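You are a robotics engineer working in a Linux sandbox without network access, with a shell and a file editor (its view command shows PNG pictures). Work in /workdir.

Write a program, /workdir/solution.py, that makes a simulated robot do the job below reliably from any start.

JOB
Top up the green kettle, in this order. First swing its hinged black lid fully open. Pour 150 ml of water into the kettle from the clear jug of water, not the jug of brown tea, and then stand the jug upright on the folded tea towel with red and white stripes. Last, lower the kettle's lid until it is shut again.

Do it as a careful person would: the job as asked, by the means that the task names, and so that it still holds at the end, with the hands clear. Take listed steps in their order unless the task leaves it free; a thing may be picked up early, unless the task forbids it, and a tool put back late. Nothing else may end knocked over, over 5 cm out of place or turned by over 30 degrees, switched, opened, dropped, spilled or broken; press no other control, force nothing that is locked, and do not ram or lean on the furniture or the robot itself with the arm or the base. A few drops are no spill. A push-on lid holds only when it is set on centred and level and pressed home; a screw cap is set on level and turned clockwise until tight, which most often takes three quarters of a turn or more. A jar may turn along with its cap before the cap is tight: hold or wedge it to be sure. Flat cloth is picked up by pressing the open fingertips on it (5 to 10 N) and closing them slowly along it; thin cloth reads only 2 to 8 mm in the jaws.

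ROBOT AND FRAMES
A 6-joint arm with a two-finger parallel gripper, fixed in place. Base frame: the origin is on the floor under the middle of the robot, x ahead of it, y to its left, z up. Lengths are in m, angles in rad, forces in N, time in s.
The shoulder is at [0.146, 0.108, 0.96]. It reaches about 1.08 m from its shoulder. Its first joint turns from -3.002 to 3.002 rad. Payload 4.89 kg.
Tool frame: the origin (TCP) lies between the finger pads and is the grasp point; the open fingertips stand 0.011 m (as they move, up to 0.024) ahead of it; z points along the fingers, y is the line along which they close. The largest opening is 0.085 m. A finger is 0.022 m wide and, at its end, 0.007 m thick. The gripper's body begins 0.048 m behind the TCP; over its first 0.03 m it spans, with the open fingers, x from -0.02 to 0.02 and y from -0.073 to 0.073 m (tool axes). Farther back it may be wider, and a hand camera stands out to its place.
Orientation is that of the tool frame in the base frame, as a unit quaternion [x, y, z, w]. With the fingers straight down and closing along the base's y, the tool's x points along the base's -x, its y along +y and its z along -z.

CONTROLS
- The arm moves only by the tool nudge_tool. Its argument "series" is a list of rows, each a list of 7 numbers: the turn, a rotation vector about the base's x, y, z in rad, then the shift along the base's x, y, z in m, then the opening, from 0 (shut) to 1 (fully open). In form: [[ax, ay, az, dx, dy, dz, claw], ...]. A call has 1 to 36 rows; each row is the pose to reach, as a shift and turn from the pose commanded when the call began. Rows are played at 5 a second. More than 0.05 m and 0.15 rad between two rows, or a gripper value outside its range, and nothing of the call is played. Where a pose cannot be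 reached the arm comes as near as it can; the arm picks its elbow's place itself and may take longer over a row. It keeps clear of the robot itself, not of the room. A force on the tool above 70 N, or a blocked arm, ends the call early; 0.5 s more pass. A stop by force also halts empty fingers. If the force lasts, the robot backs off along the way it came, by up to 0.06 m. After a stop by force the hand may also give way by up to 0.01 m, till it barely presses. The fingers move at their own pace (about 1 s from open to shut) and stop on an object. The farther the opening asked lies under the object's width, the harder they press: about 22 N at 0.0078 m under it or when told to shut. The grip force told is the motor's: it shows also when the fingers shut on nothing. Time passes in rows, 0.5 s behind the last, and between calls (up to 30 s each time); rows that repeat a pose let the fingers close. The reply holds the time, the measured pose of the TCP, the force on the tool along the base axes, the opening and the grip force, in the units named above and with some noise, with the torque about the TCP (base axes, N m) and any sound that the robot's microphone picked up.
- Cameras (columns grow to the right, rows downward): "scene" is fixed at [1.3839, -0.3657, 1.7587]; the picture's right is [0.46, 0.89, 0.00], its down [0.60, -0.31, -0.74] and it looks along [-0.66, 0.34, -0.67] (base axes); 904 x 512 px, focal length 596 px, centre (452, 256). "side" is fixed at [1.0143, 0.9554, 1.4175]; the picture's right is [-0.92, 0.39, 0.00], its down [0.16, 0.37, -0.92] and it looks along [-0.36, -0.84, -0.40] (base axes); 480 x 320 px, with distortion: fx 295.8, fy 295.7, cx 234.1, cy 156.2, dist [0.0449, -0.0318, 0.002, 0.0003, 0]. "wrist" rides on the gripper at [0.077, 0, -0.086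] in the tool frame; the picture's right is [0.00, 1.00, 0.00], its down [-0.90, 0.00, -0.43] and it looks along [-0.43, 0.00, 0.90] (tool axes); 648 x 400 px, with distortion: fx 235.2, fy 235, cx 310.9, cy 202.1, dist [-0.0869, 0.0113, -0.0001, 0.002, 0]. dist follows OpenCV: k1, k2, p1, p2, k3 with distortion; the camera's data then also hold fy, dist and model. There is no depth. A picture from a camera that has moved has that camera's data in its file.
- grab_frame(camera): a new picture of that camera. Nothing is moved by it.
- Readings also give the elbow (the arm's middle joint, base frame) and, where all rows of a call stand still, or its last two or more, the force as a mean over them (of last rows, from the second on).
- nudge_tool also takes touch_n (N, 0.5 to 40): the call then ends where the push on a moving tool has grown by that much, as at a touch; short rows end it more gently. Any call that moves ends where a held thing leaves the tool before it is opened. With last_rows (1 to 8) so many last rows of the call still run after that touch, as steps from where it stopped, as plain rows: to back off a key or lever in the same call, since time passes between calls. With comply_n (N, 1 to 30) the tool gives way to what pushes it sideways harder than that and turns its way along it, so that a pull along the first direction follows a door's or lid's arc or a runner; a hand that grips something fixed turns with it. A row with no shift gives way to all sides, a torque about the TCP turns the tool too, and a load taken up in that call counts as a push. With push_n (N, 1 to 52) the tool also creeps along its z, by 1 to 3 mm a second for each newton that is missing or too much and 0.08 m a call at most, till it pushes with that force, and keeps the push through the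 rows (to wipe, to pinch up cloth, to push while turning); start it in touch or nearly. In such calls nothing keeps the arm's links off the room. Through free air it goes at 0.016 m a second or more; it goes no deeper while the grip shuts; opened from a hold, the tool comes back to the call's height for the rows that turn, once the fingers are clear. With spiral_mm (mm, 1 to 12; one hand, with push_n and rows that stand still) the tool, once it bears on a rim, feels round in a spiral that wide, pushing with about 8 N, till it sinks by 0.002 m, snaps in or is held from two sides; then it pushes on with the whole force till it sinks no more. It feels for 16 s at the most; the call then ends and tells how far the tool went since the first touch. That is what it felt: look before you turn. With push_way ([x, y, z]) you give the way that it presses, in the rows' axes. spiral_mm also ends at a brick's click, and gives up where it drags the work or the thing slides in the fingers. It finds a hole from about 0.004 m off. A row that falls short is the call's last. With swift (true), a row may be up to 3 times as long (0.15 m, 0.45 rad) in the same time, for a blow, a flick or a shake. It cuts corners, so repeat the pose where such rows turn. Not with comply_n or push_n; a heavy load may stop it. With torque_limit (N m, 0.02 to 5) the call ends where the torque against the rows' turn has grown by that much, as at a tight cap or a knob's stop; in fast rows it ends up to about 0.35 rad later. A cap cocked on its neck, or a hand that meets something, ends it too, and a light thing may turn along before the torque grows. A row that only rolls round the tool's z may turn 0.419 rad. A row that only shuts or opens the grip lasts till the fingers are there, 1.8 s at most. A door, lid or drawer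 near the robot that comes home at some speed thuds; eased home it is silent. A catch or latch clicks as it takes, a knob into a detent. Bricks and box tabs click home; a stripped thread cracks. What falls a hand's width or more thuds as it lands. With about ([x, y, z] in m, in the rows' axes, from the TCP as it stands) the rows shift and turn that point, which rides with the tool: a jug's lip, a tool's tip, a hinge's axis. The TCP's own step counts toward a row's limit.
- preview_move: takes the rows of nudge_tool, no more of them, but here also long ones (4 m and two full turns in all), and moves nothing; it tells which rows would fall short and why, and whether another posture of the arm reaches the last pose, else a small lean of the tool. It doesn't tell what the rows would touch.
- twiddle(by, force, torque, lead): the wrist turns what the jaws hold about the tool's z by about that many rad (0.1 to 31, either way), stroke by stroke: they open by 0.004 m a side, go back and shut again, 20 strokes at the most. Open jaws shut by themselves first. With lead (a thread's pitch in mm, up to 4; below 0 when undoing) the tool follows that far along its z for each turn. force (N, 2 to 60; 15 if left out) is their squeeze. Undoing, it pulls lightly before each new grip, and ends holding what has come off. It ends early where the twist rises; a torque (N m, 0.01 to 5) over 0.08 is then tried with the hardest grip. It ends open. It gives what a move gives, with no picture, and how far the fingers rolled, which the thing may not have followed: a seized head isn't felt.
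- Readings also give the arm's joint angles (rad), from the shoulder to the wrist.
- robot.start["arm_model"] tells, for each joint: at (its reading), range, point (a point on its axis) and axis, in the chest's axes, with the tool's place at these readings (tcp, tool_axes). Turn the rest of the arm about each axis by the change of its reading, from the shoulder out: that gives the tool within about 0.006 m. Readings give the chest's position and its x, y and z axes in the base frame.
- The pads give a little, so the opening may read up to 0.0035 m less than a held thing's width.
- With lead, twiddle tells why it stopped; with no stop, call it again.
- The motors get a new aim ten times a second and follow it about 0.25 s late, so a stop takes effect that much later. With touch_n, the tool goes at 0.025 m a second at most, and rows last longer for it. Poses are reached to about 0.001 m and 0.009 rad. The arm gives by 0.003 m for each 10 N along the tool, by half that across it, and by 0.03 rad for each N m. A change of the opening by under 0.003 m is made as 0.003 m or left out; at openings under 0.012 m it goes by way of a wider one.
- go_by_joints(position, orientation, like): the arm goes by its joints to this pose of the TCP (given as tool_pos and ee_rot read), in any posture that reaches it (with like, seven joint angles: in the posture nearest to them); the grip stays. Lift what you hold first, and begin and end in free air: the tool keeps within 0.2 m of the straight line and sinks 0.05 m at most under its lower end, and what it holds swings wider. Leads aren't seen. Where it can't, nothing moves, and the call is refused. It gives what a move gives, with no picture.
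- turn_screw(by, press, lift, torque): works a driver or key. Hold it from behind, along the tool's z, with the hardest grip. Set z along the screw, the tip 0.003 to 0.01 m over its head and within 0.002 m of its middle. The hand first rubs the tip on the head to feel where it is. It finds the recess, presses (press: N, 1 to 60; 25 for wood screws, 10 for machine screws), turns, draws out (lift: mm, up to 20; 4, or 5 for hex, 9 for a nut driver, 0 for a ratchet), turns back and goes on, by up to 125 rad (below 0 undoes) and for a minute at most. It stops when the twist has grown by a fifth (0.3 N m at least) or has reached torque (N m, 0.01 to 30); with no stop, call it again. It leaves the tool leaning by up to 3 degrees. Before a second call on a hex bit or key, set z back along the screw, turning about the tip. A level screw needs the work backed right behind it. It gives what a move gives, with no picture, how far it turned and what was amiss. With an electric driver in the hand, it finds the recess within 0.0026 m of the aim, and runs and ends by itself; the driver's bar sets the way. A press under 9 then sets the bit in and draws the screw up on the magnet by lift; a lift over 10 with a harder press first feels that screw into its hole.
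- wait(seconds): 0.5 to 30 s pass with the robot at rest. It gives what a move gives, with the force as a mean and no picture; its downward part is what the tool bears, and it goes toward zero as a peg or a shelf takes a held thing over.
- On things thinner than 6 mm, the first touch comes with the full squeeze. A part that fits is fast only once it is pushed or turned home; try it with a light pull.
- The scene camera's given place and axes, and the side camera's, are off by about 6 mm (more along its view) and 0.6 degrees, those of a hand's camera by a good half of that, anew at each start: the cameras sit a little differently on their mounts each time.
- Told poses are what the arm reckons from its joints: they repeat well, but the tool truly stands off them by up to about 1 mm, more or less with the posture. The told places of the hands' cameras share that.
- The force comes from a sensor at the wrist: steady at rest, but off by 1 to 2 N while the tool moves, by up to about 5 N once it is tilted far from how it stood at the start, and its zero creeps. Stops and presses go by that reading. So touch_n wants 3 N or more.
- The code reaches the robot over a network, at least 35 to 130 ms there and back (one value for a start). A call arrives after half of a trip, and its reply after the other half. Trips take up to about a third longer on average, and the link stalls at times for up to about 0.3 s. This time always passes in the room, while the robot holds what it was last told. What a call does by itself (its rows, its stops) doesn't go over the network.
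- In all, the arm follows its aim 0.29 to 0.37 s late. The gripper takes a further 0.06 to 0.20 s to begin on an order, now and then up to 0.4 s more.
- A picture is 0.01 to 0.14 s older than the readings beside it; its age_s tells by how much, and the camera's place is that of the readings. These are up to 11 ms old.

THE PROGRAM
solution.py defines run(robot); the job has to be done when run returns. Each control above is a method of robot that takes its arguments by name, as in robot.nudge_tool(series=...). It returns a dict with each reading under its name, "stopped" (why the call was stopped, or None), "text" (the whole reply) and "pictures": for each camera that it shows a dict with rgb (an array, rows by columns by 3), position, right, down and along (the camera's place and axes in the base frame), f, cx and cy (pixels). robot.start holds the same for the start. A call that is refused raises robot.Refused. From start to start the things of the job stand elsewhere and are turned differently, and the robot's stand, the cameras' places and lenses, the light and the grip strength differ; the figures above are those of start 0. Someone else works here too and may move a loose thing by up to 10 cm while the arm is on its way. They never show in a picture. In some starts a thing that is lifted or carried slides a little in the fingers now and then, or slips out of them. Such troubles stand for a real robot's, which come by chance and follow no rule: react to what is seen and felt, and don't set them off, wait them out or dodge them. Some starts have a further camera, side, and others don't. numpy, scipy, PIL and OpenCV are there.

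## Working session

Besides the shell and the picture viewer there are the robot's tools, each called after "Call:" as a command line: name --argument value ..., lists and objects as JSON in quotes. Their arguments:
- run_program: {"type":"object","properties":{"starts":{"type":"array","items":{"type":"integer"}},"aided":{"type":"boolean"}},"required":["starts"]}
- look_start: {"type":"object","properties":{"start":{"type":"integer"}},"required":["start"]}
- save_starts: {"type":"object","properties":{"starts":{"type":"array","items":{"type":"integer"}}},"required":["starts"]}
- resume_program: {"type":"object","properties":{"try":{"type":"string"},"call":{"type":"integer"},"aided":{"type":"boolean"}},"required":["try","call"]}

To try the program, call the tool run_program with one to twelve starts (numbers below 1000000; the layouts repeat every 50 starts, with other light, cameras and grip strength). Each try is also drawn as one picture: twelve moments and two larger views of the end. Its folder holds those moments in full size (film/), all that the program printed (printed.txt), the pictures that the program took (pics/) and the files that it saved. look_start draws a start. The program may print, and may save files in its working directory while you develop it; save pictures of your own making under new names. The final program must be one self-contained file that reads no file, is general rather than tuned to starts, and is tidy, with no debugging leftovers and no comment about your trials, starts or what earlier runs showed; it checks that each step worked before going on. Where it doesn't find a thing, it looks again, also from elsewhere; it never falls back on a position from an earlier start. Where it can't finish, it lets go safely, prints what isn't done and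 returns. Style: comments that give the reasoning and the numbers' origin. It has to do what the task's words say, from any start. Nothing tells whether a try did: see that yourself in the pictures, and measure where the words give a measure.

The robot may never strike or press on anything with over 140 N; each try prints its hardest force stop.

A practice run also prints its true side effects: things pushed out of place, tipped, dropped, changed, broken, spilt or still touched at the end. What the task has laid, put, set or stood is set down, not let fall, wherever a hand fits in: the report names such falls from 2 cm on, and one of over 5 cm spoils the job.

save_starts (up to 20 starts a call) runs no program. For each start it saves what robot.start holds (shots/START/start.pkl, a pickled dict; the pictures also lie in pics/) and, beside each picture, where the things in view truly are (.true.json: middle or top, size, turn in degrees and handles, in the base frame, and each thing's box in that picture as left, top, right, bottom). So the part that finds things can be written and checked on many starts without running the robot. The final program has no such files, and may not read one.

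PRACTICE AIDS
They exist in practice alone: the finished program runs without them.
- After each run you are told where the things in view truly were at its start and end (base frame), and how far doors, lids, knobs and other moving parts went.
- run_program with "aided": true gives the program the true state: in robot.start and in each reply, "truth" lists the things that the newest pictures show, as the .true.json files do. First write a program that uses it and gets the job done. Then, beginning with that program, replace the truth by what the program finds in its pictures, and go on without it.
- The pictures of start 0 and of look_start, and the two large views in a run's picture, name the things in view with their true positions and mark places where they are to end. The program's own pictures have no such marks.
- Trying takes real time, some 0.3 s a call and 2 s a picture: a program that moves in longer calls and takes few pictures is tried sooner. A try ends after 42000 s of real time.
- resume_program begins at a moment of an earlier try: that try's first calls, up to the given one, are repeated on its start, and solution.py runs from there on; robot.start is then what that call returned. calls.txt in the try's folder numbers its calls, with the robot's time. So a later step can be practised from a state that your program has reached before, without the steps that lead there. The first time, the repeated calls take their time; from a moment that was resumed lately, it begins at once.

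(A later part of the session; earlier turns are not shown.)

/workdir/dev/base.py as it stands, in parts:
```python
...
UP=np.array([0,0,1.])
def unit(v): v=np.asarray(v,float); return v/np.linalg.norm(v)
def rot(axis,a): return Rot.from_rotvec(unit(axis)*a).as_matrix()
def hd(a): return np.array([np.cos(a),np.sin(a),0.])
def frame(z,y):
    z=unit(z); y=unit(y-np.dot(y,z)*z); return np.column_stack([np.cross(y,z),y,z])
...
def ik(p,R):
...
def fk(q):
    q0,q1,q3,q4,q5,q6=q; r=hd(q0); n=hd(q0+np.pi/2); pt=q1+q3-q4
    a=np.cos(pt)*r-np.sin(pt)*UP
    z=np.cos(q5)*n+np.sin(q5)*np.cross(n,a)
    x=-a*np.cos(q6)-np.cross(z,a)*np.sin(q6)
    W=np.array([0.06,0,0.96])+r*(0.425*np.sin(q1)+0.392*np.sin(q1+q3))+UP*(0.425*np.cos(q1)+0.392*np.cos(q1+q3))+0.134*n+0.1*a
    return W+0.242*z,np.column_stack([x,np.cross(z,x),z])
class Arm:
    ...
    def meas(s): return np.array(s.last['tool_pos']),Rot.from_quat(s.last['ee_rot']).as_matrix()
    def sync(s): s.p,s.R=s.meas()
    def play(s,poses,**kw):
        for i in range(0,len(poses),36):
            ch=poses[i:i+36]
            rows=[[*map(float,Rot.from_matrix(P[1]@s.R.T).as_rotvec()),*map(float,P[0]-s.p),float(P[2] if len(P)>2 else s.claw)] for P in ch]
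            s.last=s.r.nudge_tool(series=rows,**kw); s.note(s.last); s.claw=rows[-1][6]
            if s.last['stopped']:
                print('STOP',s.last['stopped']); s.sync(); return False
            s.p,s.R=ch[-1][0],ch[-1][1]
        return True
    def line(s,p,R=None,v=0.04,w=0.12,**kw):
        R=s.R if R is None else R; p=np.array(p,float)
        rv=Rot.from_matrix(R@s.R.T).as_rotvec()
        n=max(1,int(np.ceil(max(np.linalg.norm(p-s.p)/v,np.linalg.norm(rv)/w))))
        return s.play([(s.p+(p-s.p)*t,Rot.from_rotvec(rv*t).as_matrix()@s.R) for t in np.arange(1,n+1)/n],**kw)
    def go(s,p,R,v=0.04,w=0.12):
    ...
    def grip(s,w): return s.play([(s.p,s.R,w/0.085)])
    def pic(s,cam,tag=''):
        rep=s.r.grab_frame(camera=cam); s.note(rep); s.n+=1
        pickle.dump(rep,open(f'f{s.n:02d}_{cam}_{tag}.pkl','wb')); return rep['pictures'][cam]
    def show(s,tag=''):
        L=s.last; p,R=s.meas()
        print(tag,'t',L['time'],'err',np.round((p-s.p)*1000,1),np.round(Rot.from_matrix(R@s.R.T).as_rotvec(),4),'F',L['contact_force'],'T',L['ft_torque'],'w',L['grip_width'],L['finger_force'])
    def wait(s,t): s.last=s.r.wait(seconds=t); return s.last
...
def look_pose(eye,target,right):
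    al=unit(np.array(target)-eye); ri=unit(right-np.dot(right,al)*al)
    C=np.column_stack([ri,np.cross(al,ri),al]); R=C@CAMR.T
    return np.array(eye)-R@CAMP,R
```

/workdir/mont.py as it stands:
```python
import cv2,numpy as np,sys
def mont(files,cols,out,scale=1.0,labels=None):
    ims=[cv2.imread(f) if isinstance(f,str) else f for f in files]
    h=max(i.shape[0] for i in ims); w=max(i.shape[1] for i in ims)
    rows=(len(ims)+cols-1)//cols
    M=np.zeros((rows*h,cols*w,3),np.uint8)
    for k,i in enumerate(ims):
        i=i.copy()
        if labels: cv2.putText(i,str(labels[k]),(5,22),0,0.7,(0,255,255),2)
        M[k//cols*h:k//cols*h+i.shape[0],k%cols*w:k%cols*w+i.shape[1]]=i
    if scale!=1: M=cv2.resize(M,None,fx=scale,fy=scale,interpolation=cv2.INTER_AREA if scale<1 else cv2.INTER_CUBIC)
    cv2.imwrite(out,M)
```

View /workdir/v/a.png

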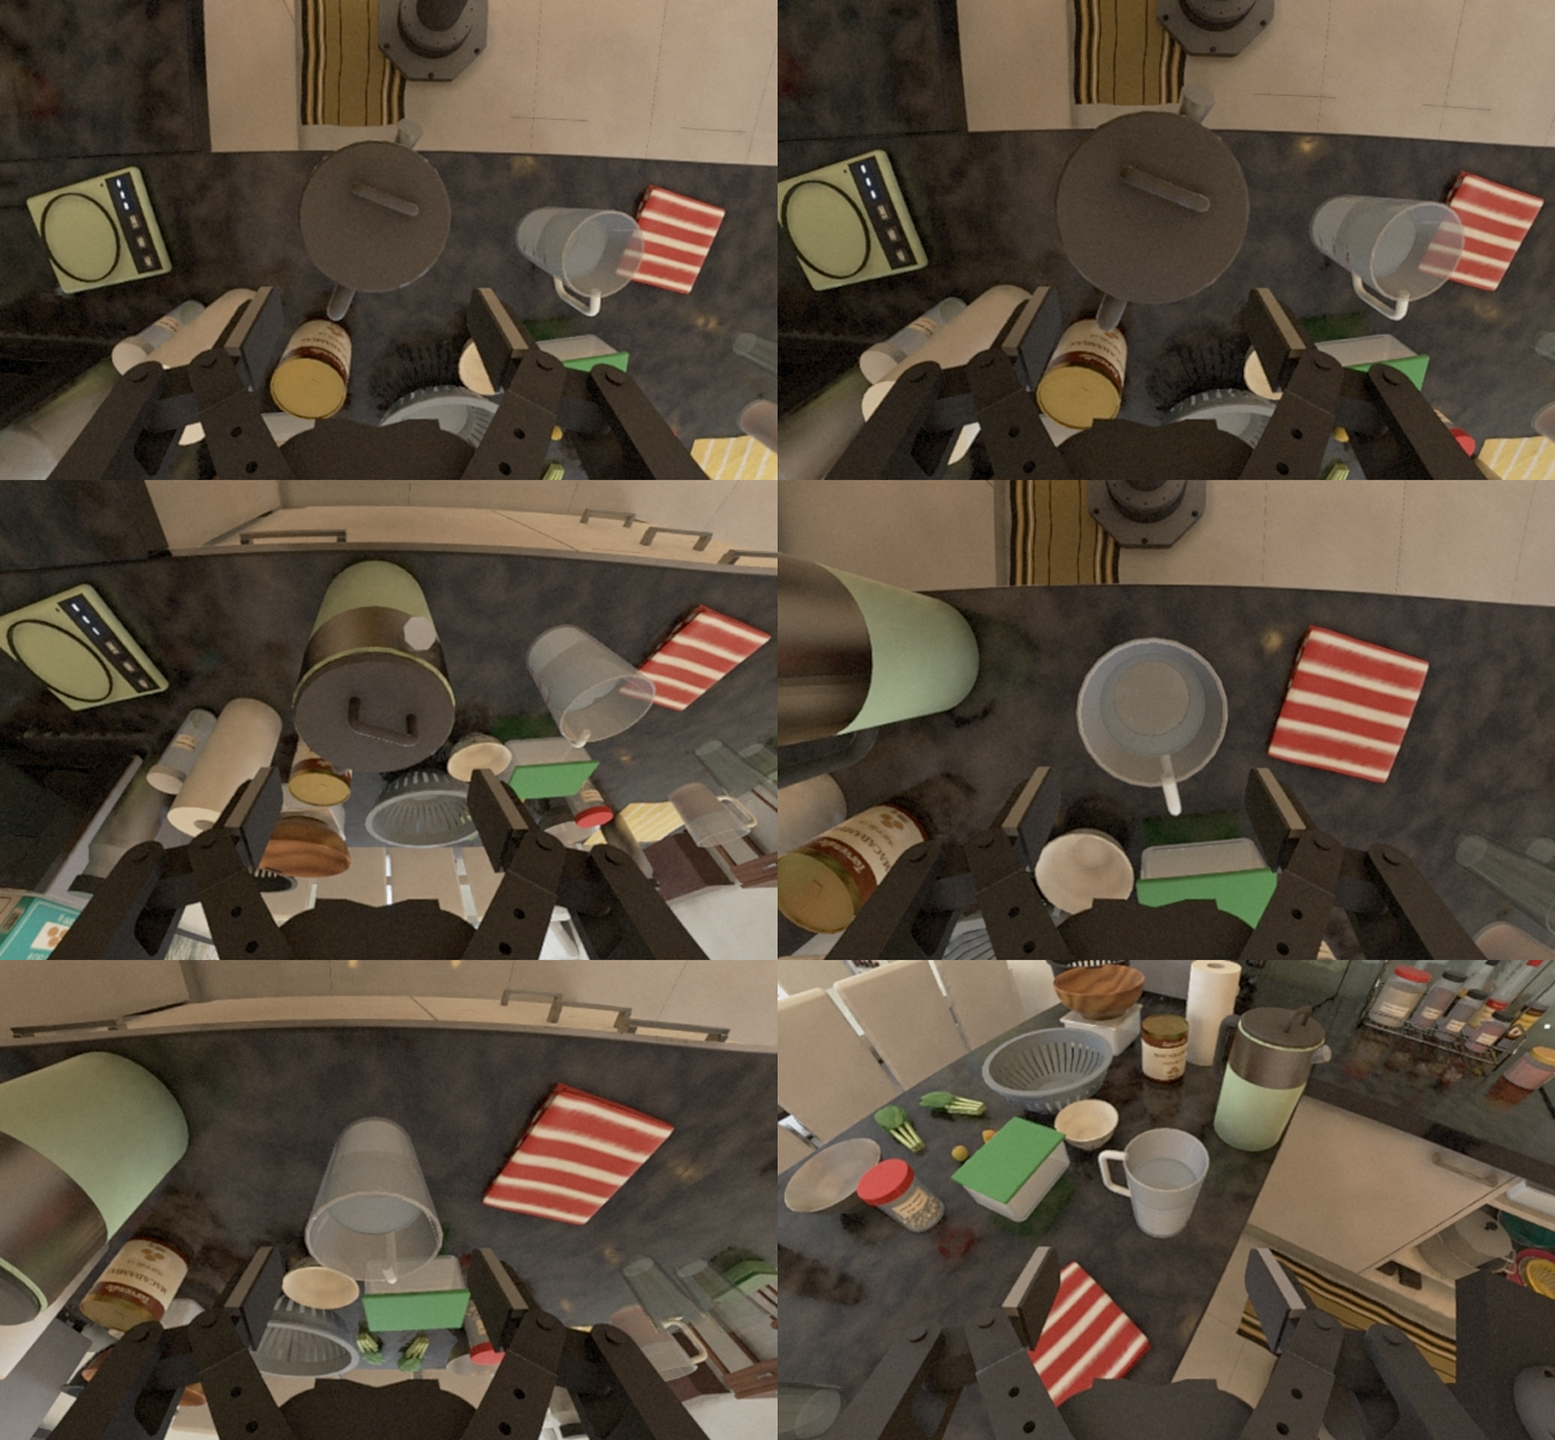

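```bash
cd /workdir; python3 - <<'E'
s=open('dev/base.py').read()
s=s.replace("""            s.p,s.R=ch[-1][0],ch[-1][1]
""","""            s.p,s.R=ch[-1][0],ch[-1][1]
            ex=[l for l in s.last['text'].split('\\n') if l.split(':')[0] not in ('time','tool_pos','ee_rot','contact_force','mean force','ft_torque','grip_width','finger_force','joint angles','elbow','chest position','chest axes')]
            if ex: print('TEXT',ex,[k for k in s.last if k not in ('stopped', 'text', 'time', 'tool_pos', 'ee_rot', 'contact_force', 'mean force', 'ft_torque', 'grip_width', 'finger_force', 'joint angles', 'elbow', 'chest position', 'chest axes', 'truth', 'pictures')])
            if np.linalg.norm(s.meas()[0]-s.p)>0.015: print('SHORT',s.last['joint angles']); s.sync(); return False
""")
s=s.replace("'F',L['contact_force']","'F',L.get('mean force',L['contact_force'])")
s=s.replace("pickle.dump(rep,","rep['pose']=s.meas(); pickle.dump(rep,")
open('dev/base.py','w').write(s)
E
cat > dev/e2.py <<'E'
def run(robot):
    A=Arm(robot); T=A.truth
    q=ik(A.p,A.R)
    def prev(qs):
        rows=[]
        for q in qs:
            p,R=fk(q); rows.append([*map(float,Rot.from_matrix(R@A.R.T).as_rotvec()),*map(float,p-A.p),1.0])
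        return robot.preview_move(series=rows)
    a=np.array([0.48806747,0.2113394,1.43087175,1.70322461,2.57437115,-1.64310246]); b=np.array([0.40317837,0.43698268,1.85145473,2.5173355,2.64026652,-1.83047128])
    r=prev(list(np.linspace(q,a,26)[1:])+list(np.linspace(a,b,11)[1:])); print({k:v for k,v in r.items() if k!='truth'})
    print([A.wait(0.5)['mean force'][2] for i in range(8)])
    print([A.wait(2)['mean force'][2] for i in range(8)])
    print([A.wait(10)['mean force'][2] for i in range(8)])
    L=T['kettle lid']; piv=np.array(L['pivot']); h=np.array(L['handles'][0]); ax=unit(L['axis']); back=unit((piv-h)*[1,1,0])
    def pose(th,tilt):
        Rr=rot(ax,tilt); R=Rr@frame([0,0,-1],back)
        bar=piv+rot(ax,th)@(h-piv)
        return bar-0.012*R[:,2],R
    p,R=pose(0,0); A.go(p+[0,0,0.07],R); A.grip(0.035); A.line(p,v=0.015); A.show('at'); A.pic('wrist','at'); A.pic('scene','at'); A.pic('side','at')
    A.grip(0.0); A.wait(1); A.show('grip'); A.pic('wrist','grip')
    prevth=0
    for th in (10,25,45):
        A.play([pose(np.radians(t),np.radians(t)*0.3) for t in np.arange(prevth+2.5,th+0.1,2.5)]); prevth=th; A.wait(1); A.show(th)
        A.pic('scene',f'a{th}'); print(A.truth['kettle lid'],A.truth['kettle'])
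    for w in (0.015,0.025,0.04):
        A.grip(w); A.wait(2); A.show(w); A.pic('scene',f'o{w}'); print(A.truth['kettle lid']['now'])
    A.pic('side'); A.pic('wrist')
E
cat dev/base.py dev/e2.py > solution.py
```

```text
(no output)
```

Call:
run_program --starts '[1]' --aided true

```text
start 1: the program ran to its end; ended at 148 s after 54 calls; force stops 0; side effects: none; picture: runs/003_start1/film.png
truly, at the start (base frame, m): kettle lid middle [0.675, -0.239, 1.071], turned to -0.0 degrees (shut 0.0, open 95.0); water jug middle [0.745, 0.03, 0.935], turned 13.0 degrees; kettle middle [0.7, -0.248, 0.967], turned -21.0 degrees; folded tea towel middle [0.734, 0.257, 0.878], turned -14.0 degrees
truly, at the end (base frame, m): kettle lid middle [0.692, -0.245, 1.115], turned to 44.2 degrees (shut 0.0, open 95.0); water jug middle [0.745, 0.03, 0.935], turned 13.0 degrees; kettle middle [0.7, -0.248, 0.967], turned -20.0 degrees; folded tea towel middle [0.734, 0.257, 0.878], turned -14.0 degrees; macadamias can middle [0.915, -0.325, 0.927], turned -125.0 degrees; kitchen roll middle [0.87, -0.455, 0.97], turned -90.0 degrees; rice bowl middle [0.922, -0.05, 0.897], turned -90.0 degrees
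truly, parts that move: kettle lid turns from 0 (shut) to 95 (open) degrees: -0 at the start, -0 to 44.2 on the way, 44.2 at the end; kettle eighty five degree key slides from 0 (shut) to 3 (open) mm: -0 at the start, -0 to -0 on the way, -0 at the end; kettle forty five degree key slides from 0 (shut) to 3 (open) mm: -0 at the start, -0 to -0 on the way, -0 at the end; kettle hundred degree key slides from 0 (shut) to 3 (open) mm: -0 at the start, -0 to -0 on the way, -0 at the end
0.0011 -0.0052] F [0.07, 0.12, 0.84] T [-0.06, 0.01, -0.05] w 0.0076 28.4
TEXT ["joints allow a turn about the tool's z of: [1.571, -4.363]"] ["joints allow a turn about the tool's z of"]
10 t 128.2 err [-0.4  0.1 -0.8] [0.0002 0.0009 0.0004] F [-1.64, 0.69, -1.08] T [-0.04, -0.06, -0.03] w 0.0076 27.7
{'name': 'kettle lid', 'centre': [0.676, -0.239, 1.081], 'handles': [[0.662, -0.234, 1.11]], 'moves': 'turns', 'axis': [0.35, 0.94, 0.0], 'pivot': [0.734, -0.261, 1.07], 'now': 9.1, 'shut_open': [0.0, 95.0]} {'name': 'kettle', 'centre': [0.7, -0.248, 0.967], 'size': [0.184, 0.132, 0.195], 'yaw': -21.0, 'tilt': 0, 'foot_top_z': [0.87, 1.065]}
TEXT ["joints allow a turn about the tool's z of: [1.571, -4.363]"] ["joints allow a turn about the tool's z of"]
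25 t 131.8 err [-0.6  0.2 -0.4] [ 0.001   0.0015 -0.0018] F [-4.19, 0.53, 0.22] T [-0.14, -0.03, -0.02] w 0.0076 28.1
{'name': 'kettle lid', 'centre': [0.68, -0.241, 1.097], 'handles': [[0.675, -0.238, 1.129]], 'moves': 'turns', 'axis': [0.35, 0.94, 0.0], 'pivot': [0.734, -0.261, 1.07], 'now': 23.9, 'shut_open': [0.0, 95.0]} {'name': 'kettle', 'centre': [0.7, -0.248, 0.968], 'size': [0.184, 0.132, 0.195], 'yaw': -20.0, 'tilt': 0, 'foot_top_z': [0.87, 1.065]}
TEXT ["joints allow a turn about the tool's z of: [1.571, -4.363]"] ["joints allow a turn about the tool's z of"]
45 t 135.9 err [-0.7  0.5  0.9] [0.0034 0.0048 0.0004] F [-4.3, 2.07, 1.94] T [-0.05, -0.09, -0.04] w 0.0076 28.2
{'name': 'kettle lid', 'centre': [0.692, -0.245, 1.115], 'handles': [[0.697, -0.247, 1.147]], 'moves': 'turns', 'axis': [0.34, 0.94, 0.0], 'pivot': [0.734, -0.26, 1.07], 'now': 44.1, 'shut_open': [0.0, 95.0]} {'name': 'kettle', 'centre': [0.7, -0.248, 0.968], 'size': [0.184, 0.132, 0.195], 'yaw': -20.0, 'tilt': 0, 'foot_top_z': [0.87, 1.065]}
TEXT ["joints allow a turn about the tool's z of: [1.571, -4.363]"] ["joints allow a turn about the tool's z of"]
0.015 t 140.2 err [-0.4  0.3 -0.2] [0.0034 0.0048 0.0004] F [-1.4, 0.49, -0.5] T [-0.09, -0.18, 0.02] w 0.0148 0.0
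44.2
TEXT ["joints allow a turn about the tool's z of: [1.571, -4.363]"] ["joints allow a turn about the tool's z of"]
0.025 t 143.9 err [-0.4  0.3 -0.2] [0.0034 0.0048 0.0004] F [-1.37, 0.52, -0.51] T [-0.04, -0.14, 0.02] w 0.0248 0.0
44.2
TEXT ["joints allow a turn about the tool's z of: [1.571, -4.363]"] ["joints allow a turn about the tool's z of"]
0.04 t 147.9 err [-0.4  0.3 -0.2] [0.0034 0.0048 0.0004] F [-1.4, 0.49, -0.43] T [-0.07, -0.14, 0.02] w 0.04 0.0
44.2
```

```bash
cd /workdir; head -12 runs/003_start1/printed.txt | cut -c1-1500; ls runs/003_start1/pics/*.png; sed -i "s/if l.split(':')\[0\] not in ('time'/if not l.startswith('joints allow') and l.split(':')[0] not in ('time'/" dev/base.py
python3 -c "
import sys,glob; sys.path.insert(0,'dev')
from base import *
from mont import *
def g(f):
    d=pickle.load(open(glob.glob('runs/003_start1/'+f+'*')[0],'rb')); im=list(d['pictures'].values())[0]['rgb'][:,:,::-1]; return (255*(im/255.)**0.6).astype(np.uint8)
z=lambda im,k:cv2.resize(im,None,fx=k,fy=k,interpolation=cv2.INTER_CUBIC)
mont([g('f01'),g('f04'),g('f12'),z(g('f10')[230:430,330:654],2),g('f11'),g('f03')],2,'v/a.png',1)
"
```

```text
{'stopped': None, 'text': "would fall short: row 29, 30, 31, 32, 33, 34, 35 (row 29: the arm would meet the robot's body; short by 0.011 m and 0.0 rad; no clear posture reaches the last pose from here; it does with the tool turned by [0.07, -0.105, 0.227] rad about the base axes)", 'would fall short': "row 29, 30, 31, 32, 33, 34, 35 (row 29: the arm would meet the robot's body; short by 0.011 m and 0.0 rad; no clear posture reaches the last pose from here; it does with the tool turned by [0.07, -0.105, 0.227] rad about the base axes)", 'pictures': {}}
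[-0.04, -0.05, -0.04, -0.03, -0.01, -0.01, -0.04, -0.01]
[0.02, -0.04, -0.04, -0.03, 0.01, 0.04, 0.1, 0.18]
[0.24, 0.23, 0.28, 0.17, 0.13, 0.13, 0.18, 0.22]
TEXT ["joints allow a turn about the tool's z of: [1.571, -4.363]"] ["joints allow a turn about the tool's z of"]
TEXT ["joints allow a turn about the tool's z of: [1.571, -4.363]"] ["joints allow a turn about the tool's z of"]
TEXT ["joints allow a turn about the tool's z of: [1.571, -4.363]"] ["joints allow a turn about the tool's z of"]
at t 121.8 err [0.2 0.  0.1] [-0.0016 -0.0011 -0.0024] F [-0.5, 0.2, 0.8] T [-0.03, -0.07, -0.01] w 0.0349 0.0
TEXT ["joints allow a turn about the tool's z of: [1.571, -4.363]"] ["joints allow a turn about the tool's z of"]
grip t 125.1 err [ 0.3 -0.1  0.3] [-0.0016 -0.0011 -0.0052] F [0.07, 0.12, 0.84] T [-0.06, 0.01, -0.05] w 0.0076 28.4
TEXT ["joints allow a turn about the tool's z of: [1.571, -4.363]"] ["joints allow a turn about the tool's z of"]
10 t 128.2 err [-0.4  0.1 -0.8] [0.0002 0.0009 0.0004] F [-1.64, 0.69, -1.08] T [-0.04, -0.06, -0.03] w 0.0076 27.7
runs/003_start1/pics/000_scene.png
runs/003_start1/pics/000_side.png
runs/003_start1/pics/000_wrist.png
runs/003_start1/pics/043_wrist.png
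runs/003_start1/pics/044_scene.png
runs/003_start1/pics/045_side.png
runs/003_start1/pics/048_wrist.png
runs/003_start1/pics/051_scene.png
runs/003_start1/pics/054_scene.png
runs/003_start1/pics/057_scene.png
runs/003_start1/pics/060_scene.png
runs/003_start1/pics/063_scene.png
runs/003_start1/pics/066_scene.png
runs/003_start1/pics/067_side.png
runs/003_start1/pics/068_wrist.png
```

View /workdir/v/a.png

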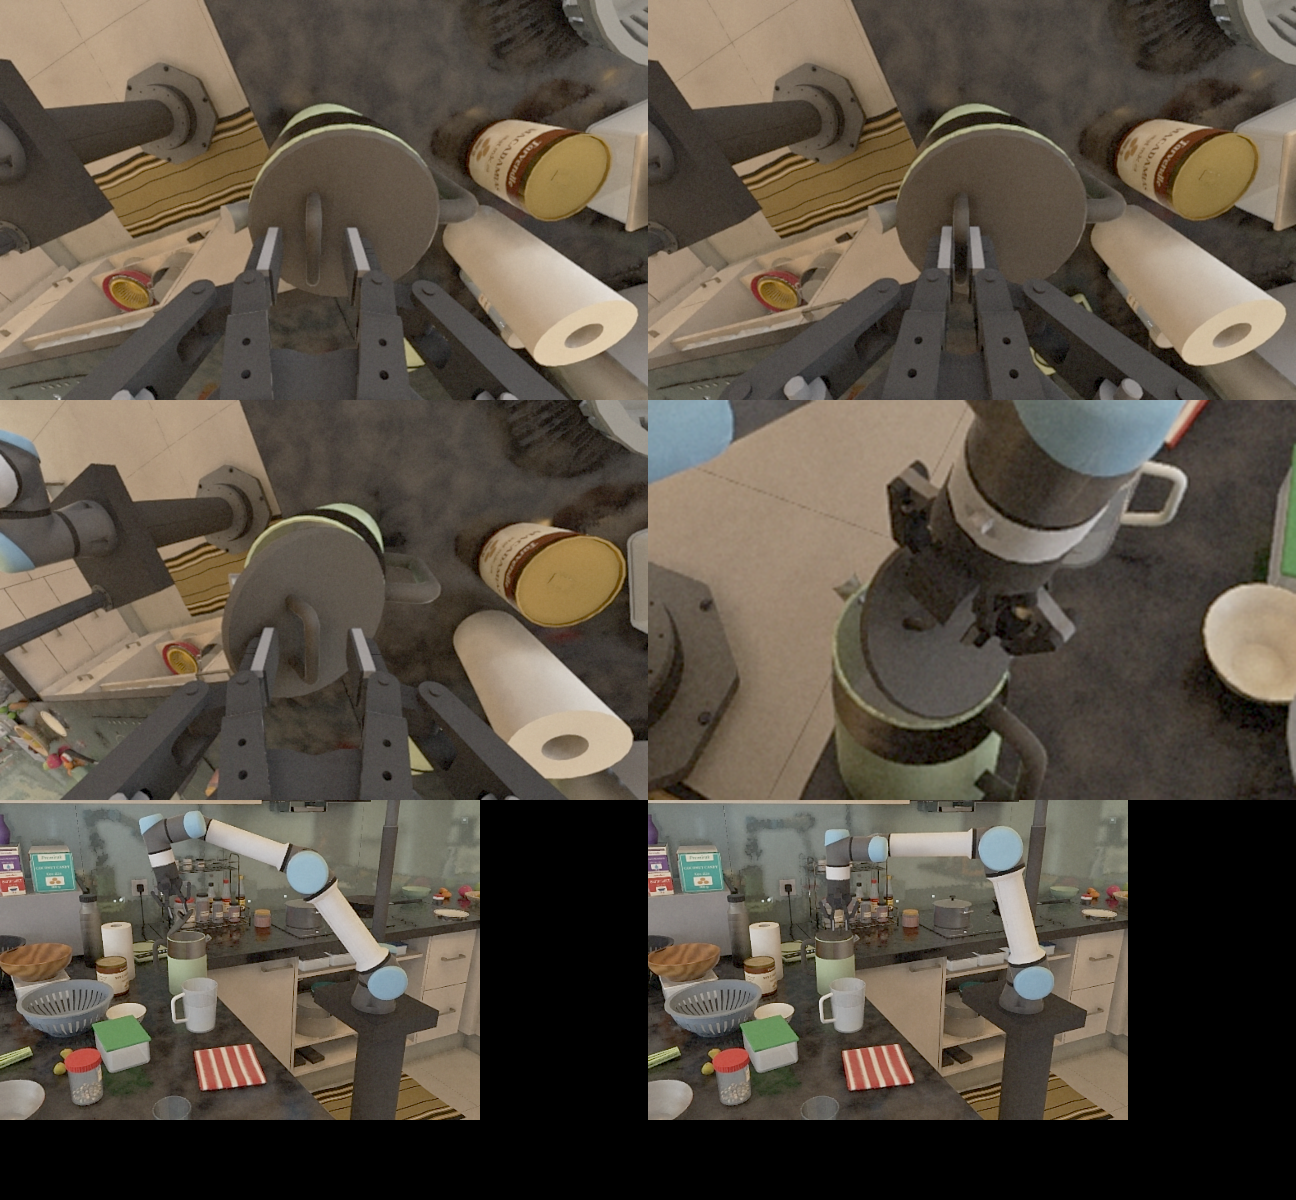

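```bash
cd /workdir; cat > dev/e3.py <<'E'
def run(robot):
    A=Arm(robot); T=A.truth
    K=np.array(T['kettle lid']['centre']); J=np.array(T['water jug']['centre']); jy=np.radians(T['water jug']['yaw']); J=J-0.0235*hd(jy)
    Y=np.array([0,1.,0])
    A.go(*look_pose(J+[-0.05,0,0.25],J,Y)); A.pic('wrist','jtop')
    A.go(*look_pose(J+[-0.0,0,0.21],J,hd(0.))); A.pic('wrist','jtop')
    A.go(*look_pose(J+[-0.0,0,0.21],J,hd(np.pi))); A.pic('wrist','jtop')
    A.go(*look_pose(J+[-0.25,0,0.25],J,Y))
    A.go(*look_pose(J+[-0.19,-0.02,0.065],J+[0,-0.02,0.03],Y)); A.pic('wrist','jside')
    A.go(*look_pose(J+[-0.19,-0.02,0.02],J+[0,-0.02,0.03],Y)); A.pic('wrist','jside')
    A.go(*look_pose(J+[-0.25,0,0.25],J,Y))
    A.go(*look_pose(K+[-0.2,0,0.02],K+[0,0,0.0],Y)); A.pic('wrist','kside')
    A.go(*look_pose(K+[-0.25,0,0.2],K+[0,0,0.0],Y))
    A.go(*look_pose(K+[-0.02,0,0.17],K+[0,0,0.0],Y)); A.pic('wrist','ktop')
    A.go(*look_pose(K+[-0.0,0,0.17],K+[0,0,0.0],hd(0))); A.pic('wrist','ktop')
    A.go(*look_pose(K+[-0.0,0,0.17],K+[0,0,0.0],hd(np.pi))); A.pic('wrist','ktop')
    A.go(*look_pose(J+[-0.05,0,0.35],J,Y))
E
cat dev/base.py dev/e3.py > solution.py
```

```text
(no output)
```

Call:
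run_program --starts '[6]' --aided true

```text
start 6: the program ran to its end; ended at 44 s after 21 calls; force stops 0; side effects: none; picture: runs/004_start6/film.png
truly, at the start (base frame, m): kettle lid middle [0.739, -0.26, 1.071], turned to -0.0 degrees (shut 0.0, open 95.0); water jug middle [0.726, 0.052, 0.935], turned -97.0 degrees; kettle middle [0.737, -0.287, 0.967], turned -94.0 degrees; folded tea towel middle [0.778, 0.439, 0.878], turned -114.0 degrees
truly, at the end (base frame, m): kettle lid middle [0.739, -0.26, 1.071], turned to -0.0 degrees (shut 0.0, open 95.0); water jug middle [0.747, 0.08, 0.935], turned -59.0 degrees; kettle middle [0.737, -0.287, 0.967], turned -94.0 degrees; folded tea towel middle [0.778, 0.439, 0.878], turned -114.0 degrees; food box lid middle [1.01, 0.04, 0.938], turned -84.0 degrees; food box middle [1.01, 0.04, 0.903], turned -84.0 degrees; rice bowl middle [0.972, -0.1, 0.897], turned -90.0 degrees
truly, parts that move: kettle lid turns from 0 (shut) to 95 (open) degrees: -0 at the start, -0 to -0 on the way, -0 at the end; kettle forty five degree key slides from 0 (shut) to 3 (open) mm: -0 at the start, -0 to -0 on the way, -0 at the end; kettle eighty five degree key slides from 0 (shut) to 3 (open) mm: -0 at the start, -0 to -0 on the way, -0 at the end; kettle hundred degree key slides from 0 (shut) to 3 (open) mm: -0 at the start, -0 to -0 on the way, -0 at the end
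unreachable [ 0.76407835 -0.26        1.13473174] None
```

```bash
cd /workdir; cat > dev/ld.py <<'E'
import sys,glob,pickle,cv2,numpy as np
sys.path.insert(0,'/workdir'); sys.path.insert(0,'/workdir/dev')
from mont import mont
def ld(run,n):
    d=pickle.load(open(glob.glob(f'/workdir/runs/{run:03d}_*/f{n:02d}_*')[0],'rb')); P=list(d['pictures'].values())[0]; P['truth']={t['name']:t for t in d.get('truth',[])}; P['pose']=d.get('pose'); return P
def gm(P,g=0.6): return np.ascontiguousarray((255*(P['rgb'][:,:,::-1]/255.)**g).astype(np.uint8))
def zm(im,k): return cv2.resize(im,None,fx=k,fy=k,interpolation=cv2.INTER_CUBIC)
E
cd dev; python3 -c "
from ld import *
for i in range(1,10): print(i,ld(4,i)['truth'].get('water jug'))
mont([gm(ld(4,i)) for i in (1,2,3,4,5,6,7,8)],2,'../v/a.png',1)
"; cat ../runs/004*/calls.txt | head -8
```

```text
1 {'name': 'water jug', 'centre': [0.726, 0.052, 0.935], 'size': [0.146, 0.099, 0.13], 'yaw': -97.0, 'tilt': 0, 'foot_top_z': [0.87, 1.0]}
2 {'name': 'water jug', 'centre': [0.726, 0.052, 0.935], 'size': [0.146, 0.099, 0.13], 'yaw': -97.0, 'tilt': 0, 'foot_top_z': [0.87, 1.0]}
3 {'name': 'water jug', 'centre': [0.745, 0.08, 0.935], 'size': [0.146, 0.099, 0.13], 'yaw': -59.0, 'tilt': 0, 'foot_top_z': [0.87, 1.0]}
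4 {'name': 'water jug', 'centre': [0.745, 0.08, 0.935], 'size': [0.146, 0.099, 0.13], 'yaw': -59.0, 'tilt': 0, 'foot_top_z': [0.87, 1.0]}
5 {'name': 'water jug', 'centre': [0.745, 0.08, 0.935], 'size': [0.146, 0.099, 0.13], 'yaw': -59.0, 'tilt': 0, 'foot_top_z': [0.87, 1.0]}
6 {'name': 'water jug', 'centre': [0.747, 0.08, 0.935], 'size': [0.146, 0.099, 0.13], 'yaw': -59.0, 'tilt': 0, 'foot_top_z': [0.87, 1.0]}
7 {'name': 'water jug', 'centre': [0.747, 0.08, 0.935], 'size': [0.146, 0.099, 0.13], 'yaw': -59.0, 'tilt': 0, 'foot_top_z': [0.87, 1.0]}
8 {'name': 'water jug', 'centre': [0.747, 0.08, 0.935], 'size': [0.146, 0.099, 0.13], 'yaw': -59.0, 'tilt': 0, 'foot_top_z': [0.87, 1.0]}
9 {'name': 'water jug', 'centre': [0.747, 0.08, 0.935], 'size': [0.146, 0.099, 0.13], 'yaw': -59.0, 'tilt': 0, 'foot_top_z': [0.87, 1.0]}
1 4.5 s nudge_tool
2 4.5 s grab_frame
3 8.1 s nudge_tool
4 8.1 s grab_frame
5 14.6 s nudge_tool
6 14.7 s grab_frame
7 18.6 s nudge_tool
8 20.6 s nudge_tool
```

View /workdir/v/a.png

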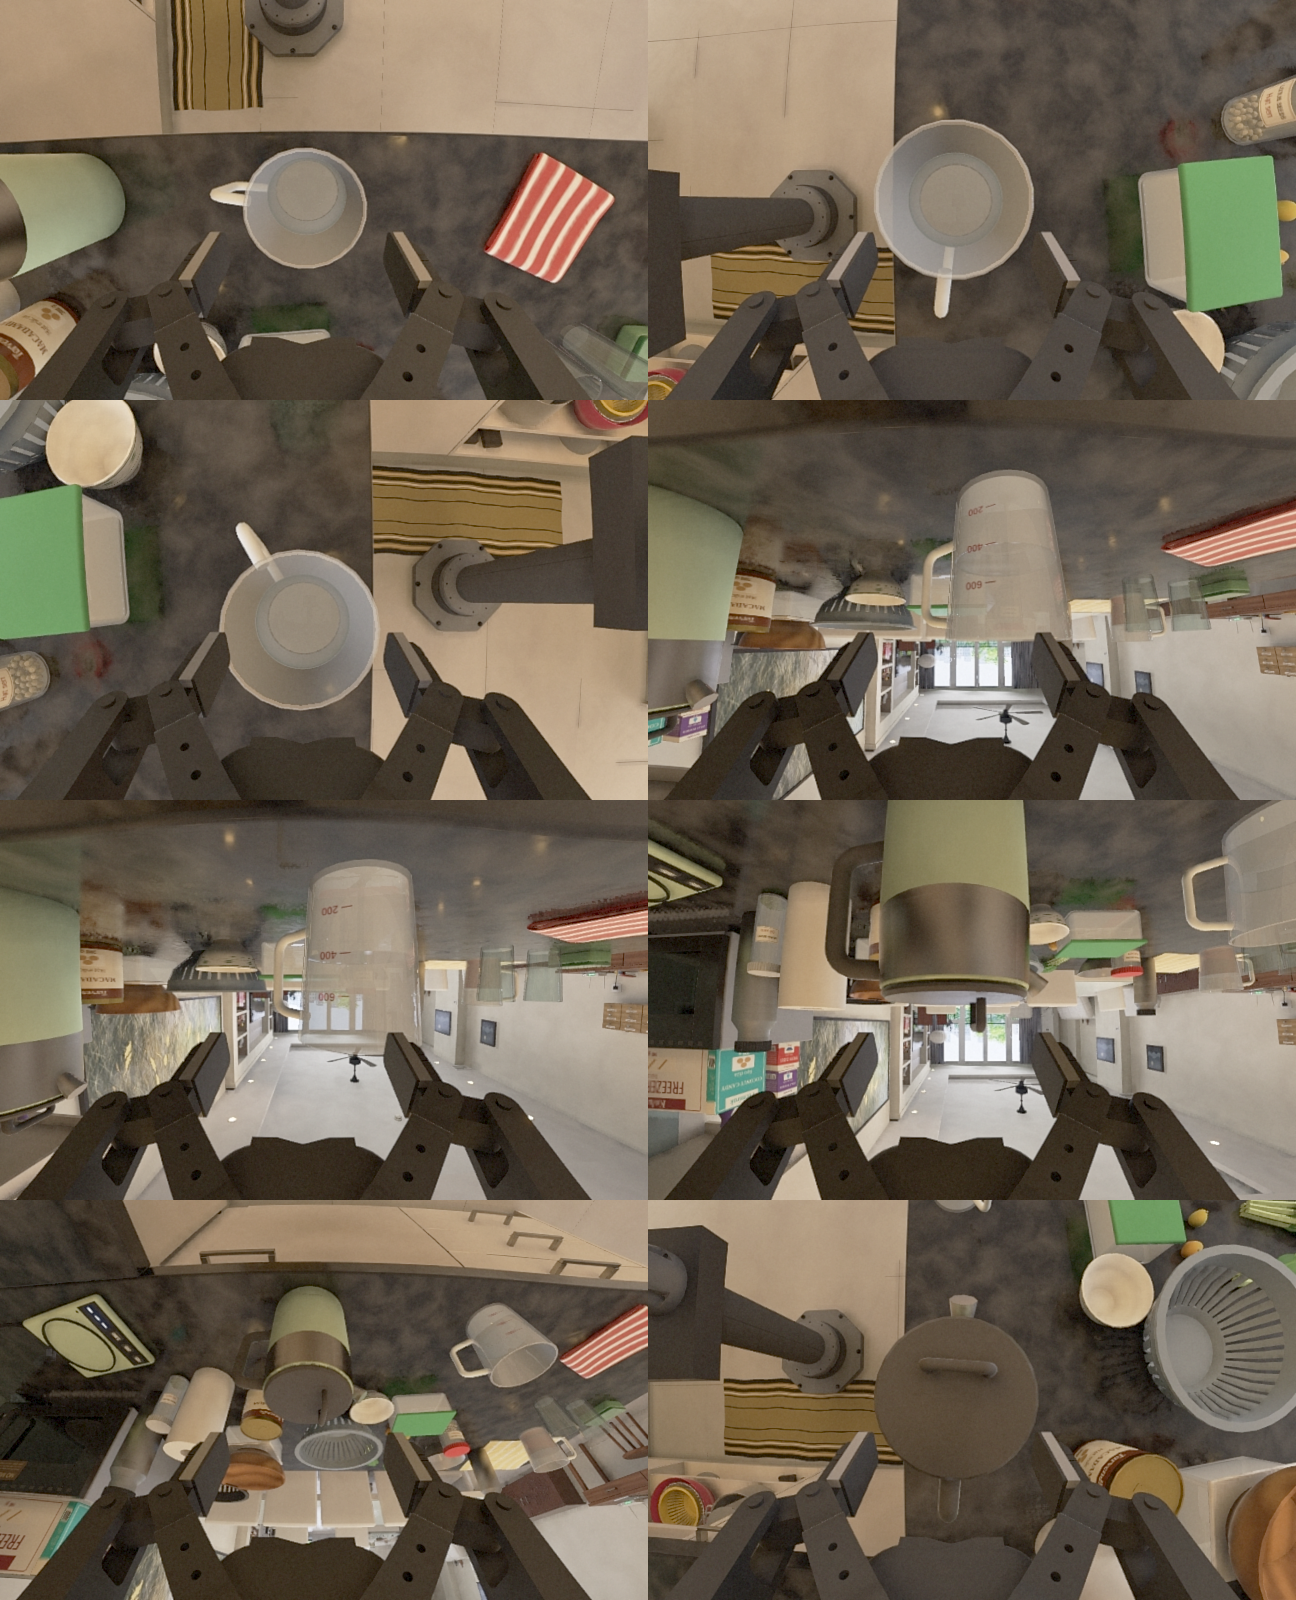

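```bash
cd /workdir/dev; cat >> ld.py <<'E'
def proj(P,X):
    d=np.asarray(X,float)-P['position']; z=d@P['along']; x=d@P['right']/z; y=d@P['down']/z
    if 'dist' in P:
        k1,k2,p1,p2,k3=P['dist']; r=x*x+y*y; s=1+r*(k1+r*(k2+r*k3))
        x,y=x*s+2*p1*x*y+p2*(r+2*x*x),y*s+p1*(r+2*y*y)+2*p2*x*y
    return np.stack([P['cx']+P['f']*x,P['cy']+P.get('fy',P['f'])*y],-1)
def rect(P,o,u,v,ur,vr,res=0.00025,g=0.6,grid=0.01):
    U,V=np.meshgrid(np.arange(ur[0],ur[1],res),np.arange(vr[1],vr[0],-res))
    uv=proj(P,o+U[...,None]*u+V[...,None]*v).astype(np.float32)-0.5
    im=cv2.remap(gm(P,g),uv[...,0],uv[...,1],cv2.INTER_CUBIC)
    for a in np.arange(np.ceil(ur[0]/grid),ur[1]/grid):
        x=int(round((a*grid-ur[0])/res)); cv2.putText(im,str(int(a*grid*1000)),(x-10,12),0,0.35,(0,255,255),1)
        for b in np.arange(np.ceil(vr[0]/grid),vr[1]/grid):
            y=int(round((vr[1]-b*grid)/res)); cv2.circle(im,(x,y),1,(255,0,0),-1); cv2.putText(im,str(int(round(b*grid*1000))),(0,y+3),0,0.35,(0,255,255),1)
    return im
def shot(s,cam):
    import json
    d=pickle.load(open(f'/workdir/shots/{s}/start.pkl','rb')); P=d['pictures'].get(cam)
    if P is None: return None
    T={}
    for f in glob.glob(f'/workdir/shots/{s}/pics/*.true.json'):
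        for t in json.load(open(f))['things']: T[t['name']]=t
    P['truth']=T; return P
E
python3 -c "
from ld import *
from base import *
a,b=ik(*ld(4,2)['pose']),ik(*ld(4,3)['pose'])
for t in np.linspace(0,1,7):
    p,R=fk(a+(b-a)*t); print(p.round(3),(p+R@[0,0.05,0.011]).round(3),(p+R@[0,-0.05,0.011]).round(3))
ims=[]
for P in (ld(4,5),shot(7,'scene'),ld(4,6)):
    t=P['truth']['water jug']; y=np.radians(t['yaw']); o=np.array(t['centre'])-0.0235*hd(y); o[2]=0.87
    ims.append(rect(P,o,hd(y),UP,(-0.065,0.11),(-0.02,0.15),0.0003))
P=ld(4,5);t=P['truth']['water jug']; y=np.radians(t['yaw']); o=np.array(t['centre'])-0.0235*hd(y); o[2]=0.87
ims.append(rect(P,o+0.045*hd(y-np.pi/2),hd(y),UP,(-0.065,0.11),(-0.02,0.15),0.0003))
P=ld(4,6);t=P['truth']['kettle']; y=np.radians(t['yaw']);o=np.array(P['truth']['kettle lid']['centre']);o[2]=0.87
ims.append(rect(P,o,hd(y),UP,(-0.1,0.13),(0.02,0.245),0.0004))
P=ld(4,8);o[2]=1.098
ims.append(rect(P,o,hd(y),hd(y+np.pi/2),(-0.085,0.09),(-0.085,0.085),0.0003))
mont(ims,3,'../v/a.png',1)
"
```

```text
[0.729 0.043 1.035] [0.779 0.047 1.025] [0.679 0.048 1.025]
[0.724 0.055 1.022] [0.767 0.082 1.017] [0.68  0.033 1.007]
[0.721 0.065 1.015] [0.745 0.109 1.008] [0.695 0.023 0.999]
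[0.72  0.074 1.012] [0.719 0.124 1.001] [0.719 0.024 1.001]
[0.721 0.083 1.014] [0.695 0.124 0.999] [0.746 0.039 1.008]
[0.725 0.094 1.022] [0.681 0.115 1.006] [0.768 0.067 1.016]
[0.729 0.108 1.034] [0.679 0.103 1.024] [0.779 0.103 1.024]
```

View /workdir/v/a.png

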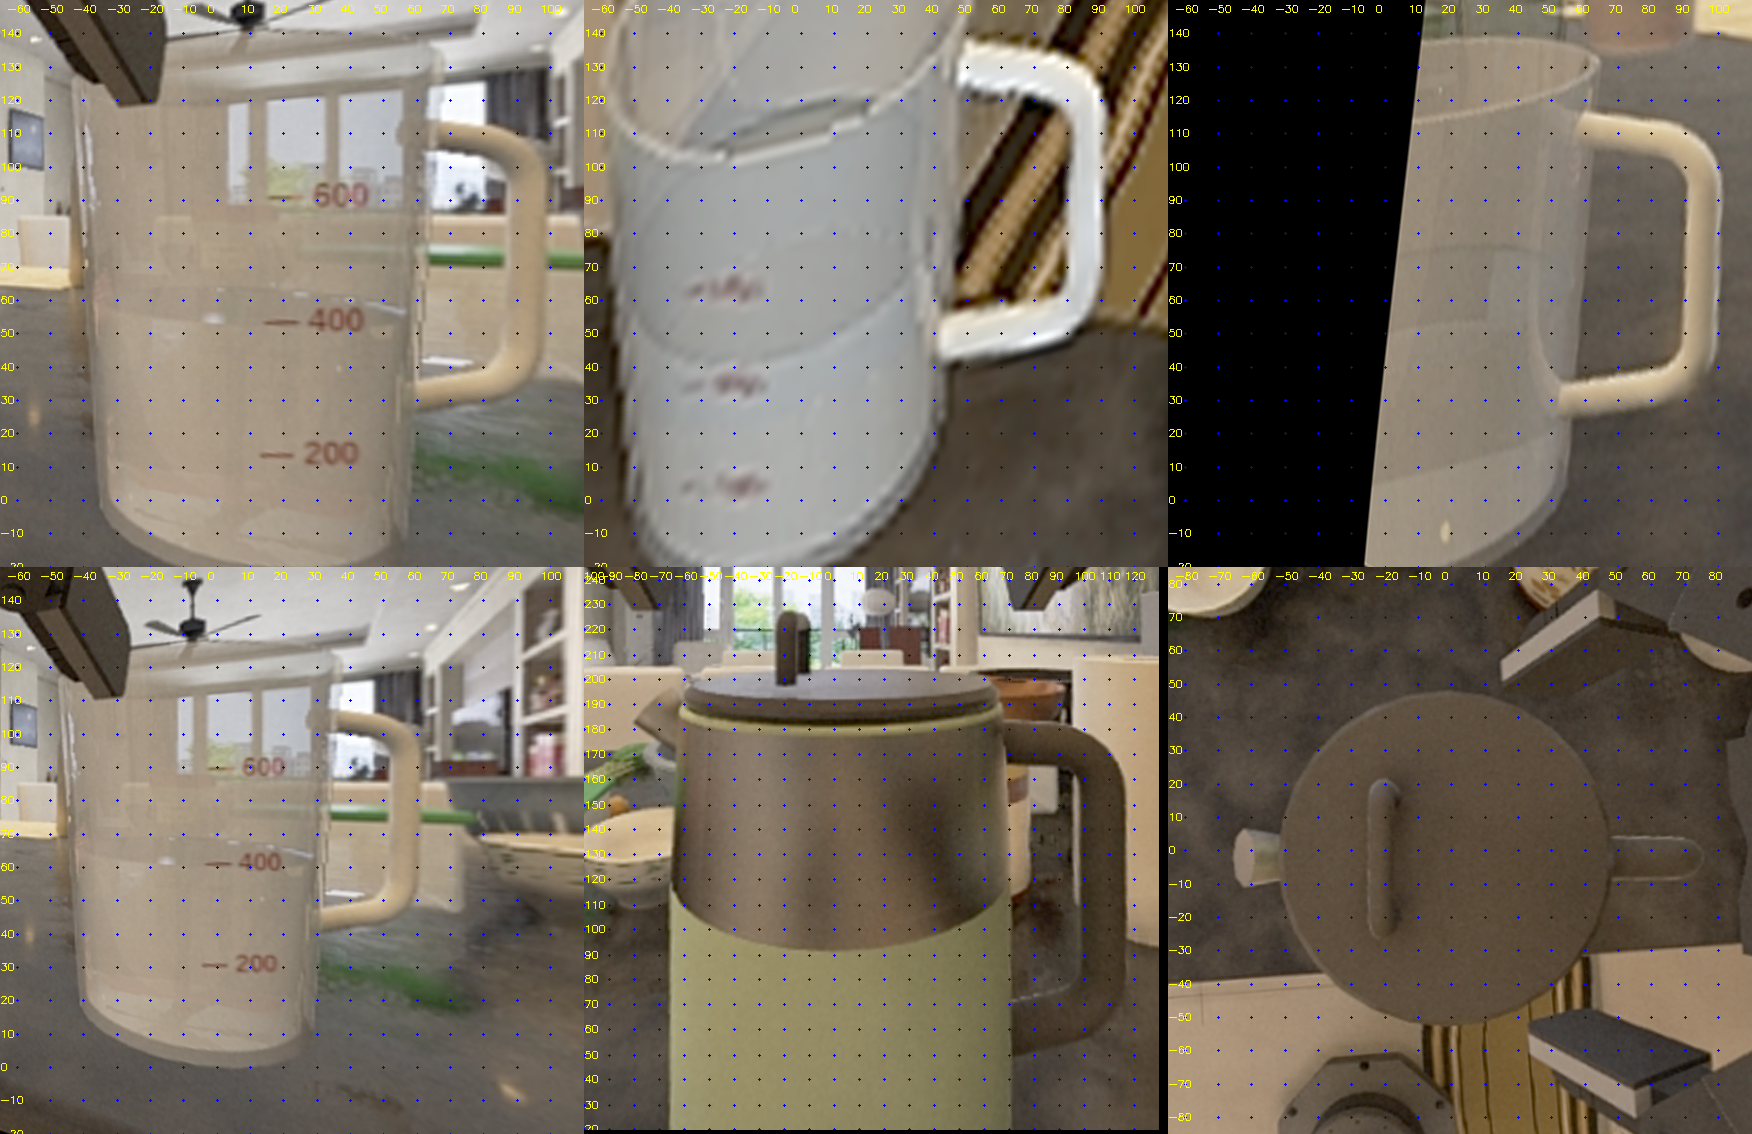

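```bash
cd /workdir; cat > dev/e4.py <<'E'
def run(robot):
    A=Arm(robot); T=A.truth
    L=T['kettle lid']; K=np.array(L['centre']); piv=np.array(L['pivot']); h=np.array(L['handles'][0]); ax=unit(L['axis']); back=unit((piv-h)*[1,1,0])
    def pose(th,tilt):
        R=rot(ax,tilt)@frame([0,0,-1],-back)@rot([0,1,0],-0.2)
        bar=piv+rot(ax,th)@(h-piv)
        return bar-0.012*R[:,2],R
    p,R=pose(0,0.2); A.go(p+[0,0,0.07],R); A.grip(0.025); A.line(p,v=0.015); A.show('at')
    A.grip(0.0); A.wait(1); A.show('grip')
    prevth=0
    for th in (30,60,80,90,95,97.5):
        A.play([pose(np.radians(t),0.2+np.radians(t)*0.3) for t in np.arange(prevth+2.5,th+0.1,2.5)]); prevth=th; A.wait(0.5); A.show(th)
        A.pic('side',f'a{th}'); print(A.truth['kettle lid']['now'],A.truth['kettle lid']['pivot'],A.truth['kettle']['yaw'],A.truth['kettle']['tilt'])
    A.grip(0.02); A.show('rel'); A.line(A.p-0.07*A.R[:,2],v=0.02)
    A.pic('side'); print(A.truth['kettle lid']['now'],A.truth['kettle lid']['pivot'],A.truth['kettle']['yaw'],A.truth['kettle']['tilt'])
    Y=np.array([0,1.,0])
    A.line(A.p+[-0.1,0,0.04])
    A.go(*look_pose(K+[-0.12,0.05,0.27],K,Y)); A.pic('wrist','kopen'); A.pic('scene','kopen')
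    J=np.array(T['water jug']['centre']); jy=np.radians(T['water jug']['yaw']); J=J-0.0235*hd(jy); J[2]=0.87
    RJ=rot(UP,jy); g=np.array([0.085,0,0.0975]); G=frame([0,0,-1],np.array([0,1.,0]))
    def tool(o,RJ): return o+RJ@g,RJ@G
    p,R=tool(J,RJ)
    A.go(p+[0,0,0.15],R); A.grip(0.04); A.pic('wrist','pre'); A.line(p,v=0.02); A.pic('wrist','at'); A.wait(1); A.show('at')
    A.grip(0); A.wait(1); A.show('grip'); A.pic('wrist','grip')
    A.line(p+[0,0,0.02],v=0.005); A.wait(1); A.show('lift'); A.pic('wrist','lift'); print(A.truth['water jug'])
    A.wait(20); A.show('lift'); A.pic('wrist','lift'); A.pic('side','lift'); print(A.truth['water jug'])
    if A.truth['water jug']['tilt']>8: 
        A.line(p,v=0.005); return
    A.line(p+[0,0,0.23],v=0.02)
    lipj=np.array([-0.0495,0,0.13]); az=-np.pi/2+0.5
    def pour(t):
        RJ=rot(UP,az+np.pi)@rot([0,1,0],-np.radians(t))
        lip=K-0.025*hd(az); lip[2]=1.065+np.interp(t,[0,20,45,70],[0.15,0.14,0.06,0.035])
        return tool(lip-RJ@lipj,RJ)
    A.go(*pour(0),v=0.02,w=0.08); A.wait(1); A.show('p0'); A.pic('wrist','p0'); print(A.truth['water jug'])
    prev=0
    for t in (40,50,55,58,61,64):
        A.play([pour(x) for x in np.linspace(prev,t,1+max(5,(t-prev)//2))[1:]]); prev=t; A.pic('scene',f'p{t}')
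        for i in range(3): A.wait(1); A.show(t)
        A.pic('wrist',f'p{t}'); print(A.truth['water jug'])
    A.play([pour(x) for x in np.linspace(prev,0,30)[1:]]); A.wait(1); A.show('p0'); A.pic('wrist','p0'); print(A.truth['water jug'])
    W=np.array(T['folded tea towel']['centre']); W[2]=0.887
    p,R=tool(W,rot(UP,np.pi*0.75)); A.go(p+[0,0,0.2],R,v=0.02,w=0.08); A.pic('wrist','towel'); A.line(p+[0,0,0.015],v=0.02); A.wait(1); A.show('over')
    A.line(p-[0,0,0.008],v=0.002,touch_n=3); A.wait(1); A.show('down'); A.grip(0.04); A.wait(1); A.show('open'); A.pic('wrist','set'); A.line(A.p+[0,0,0.12]); A.pic('wrist','end'); A.pic('scene','end')
E
cat dev/base.py dev/e4.py > solution.py
```

```text
(no output)
```

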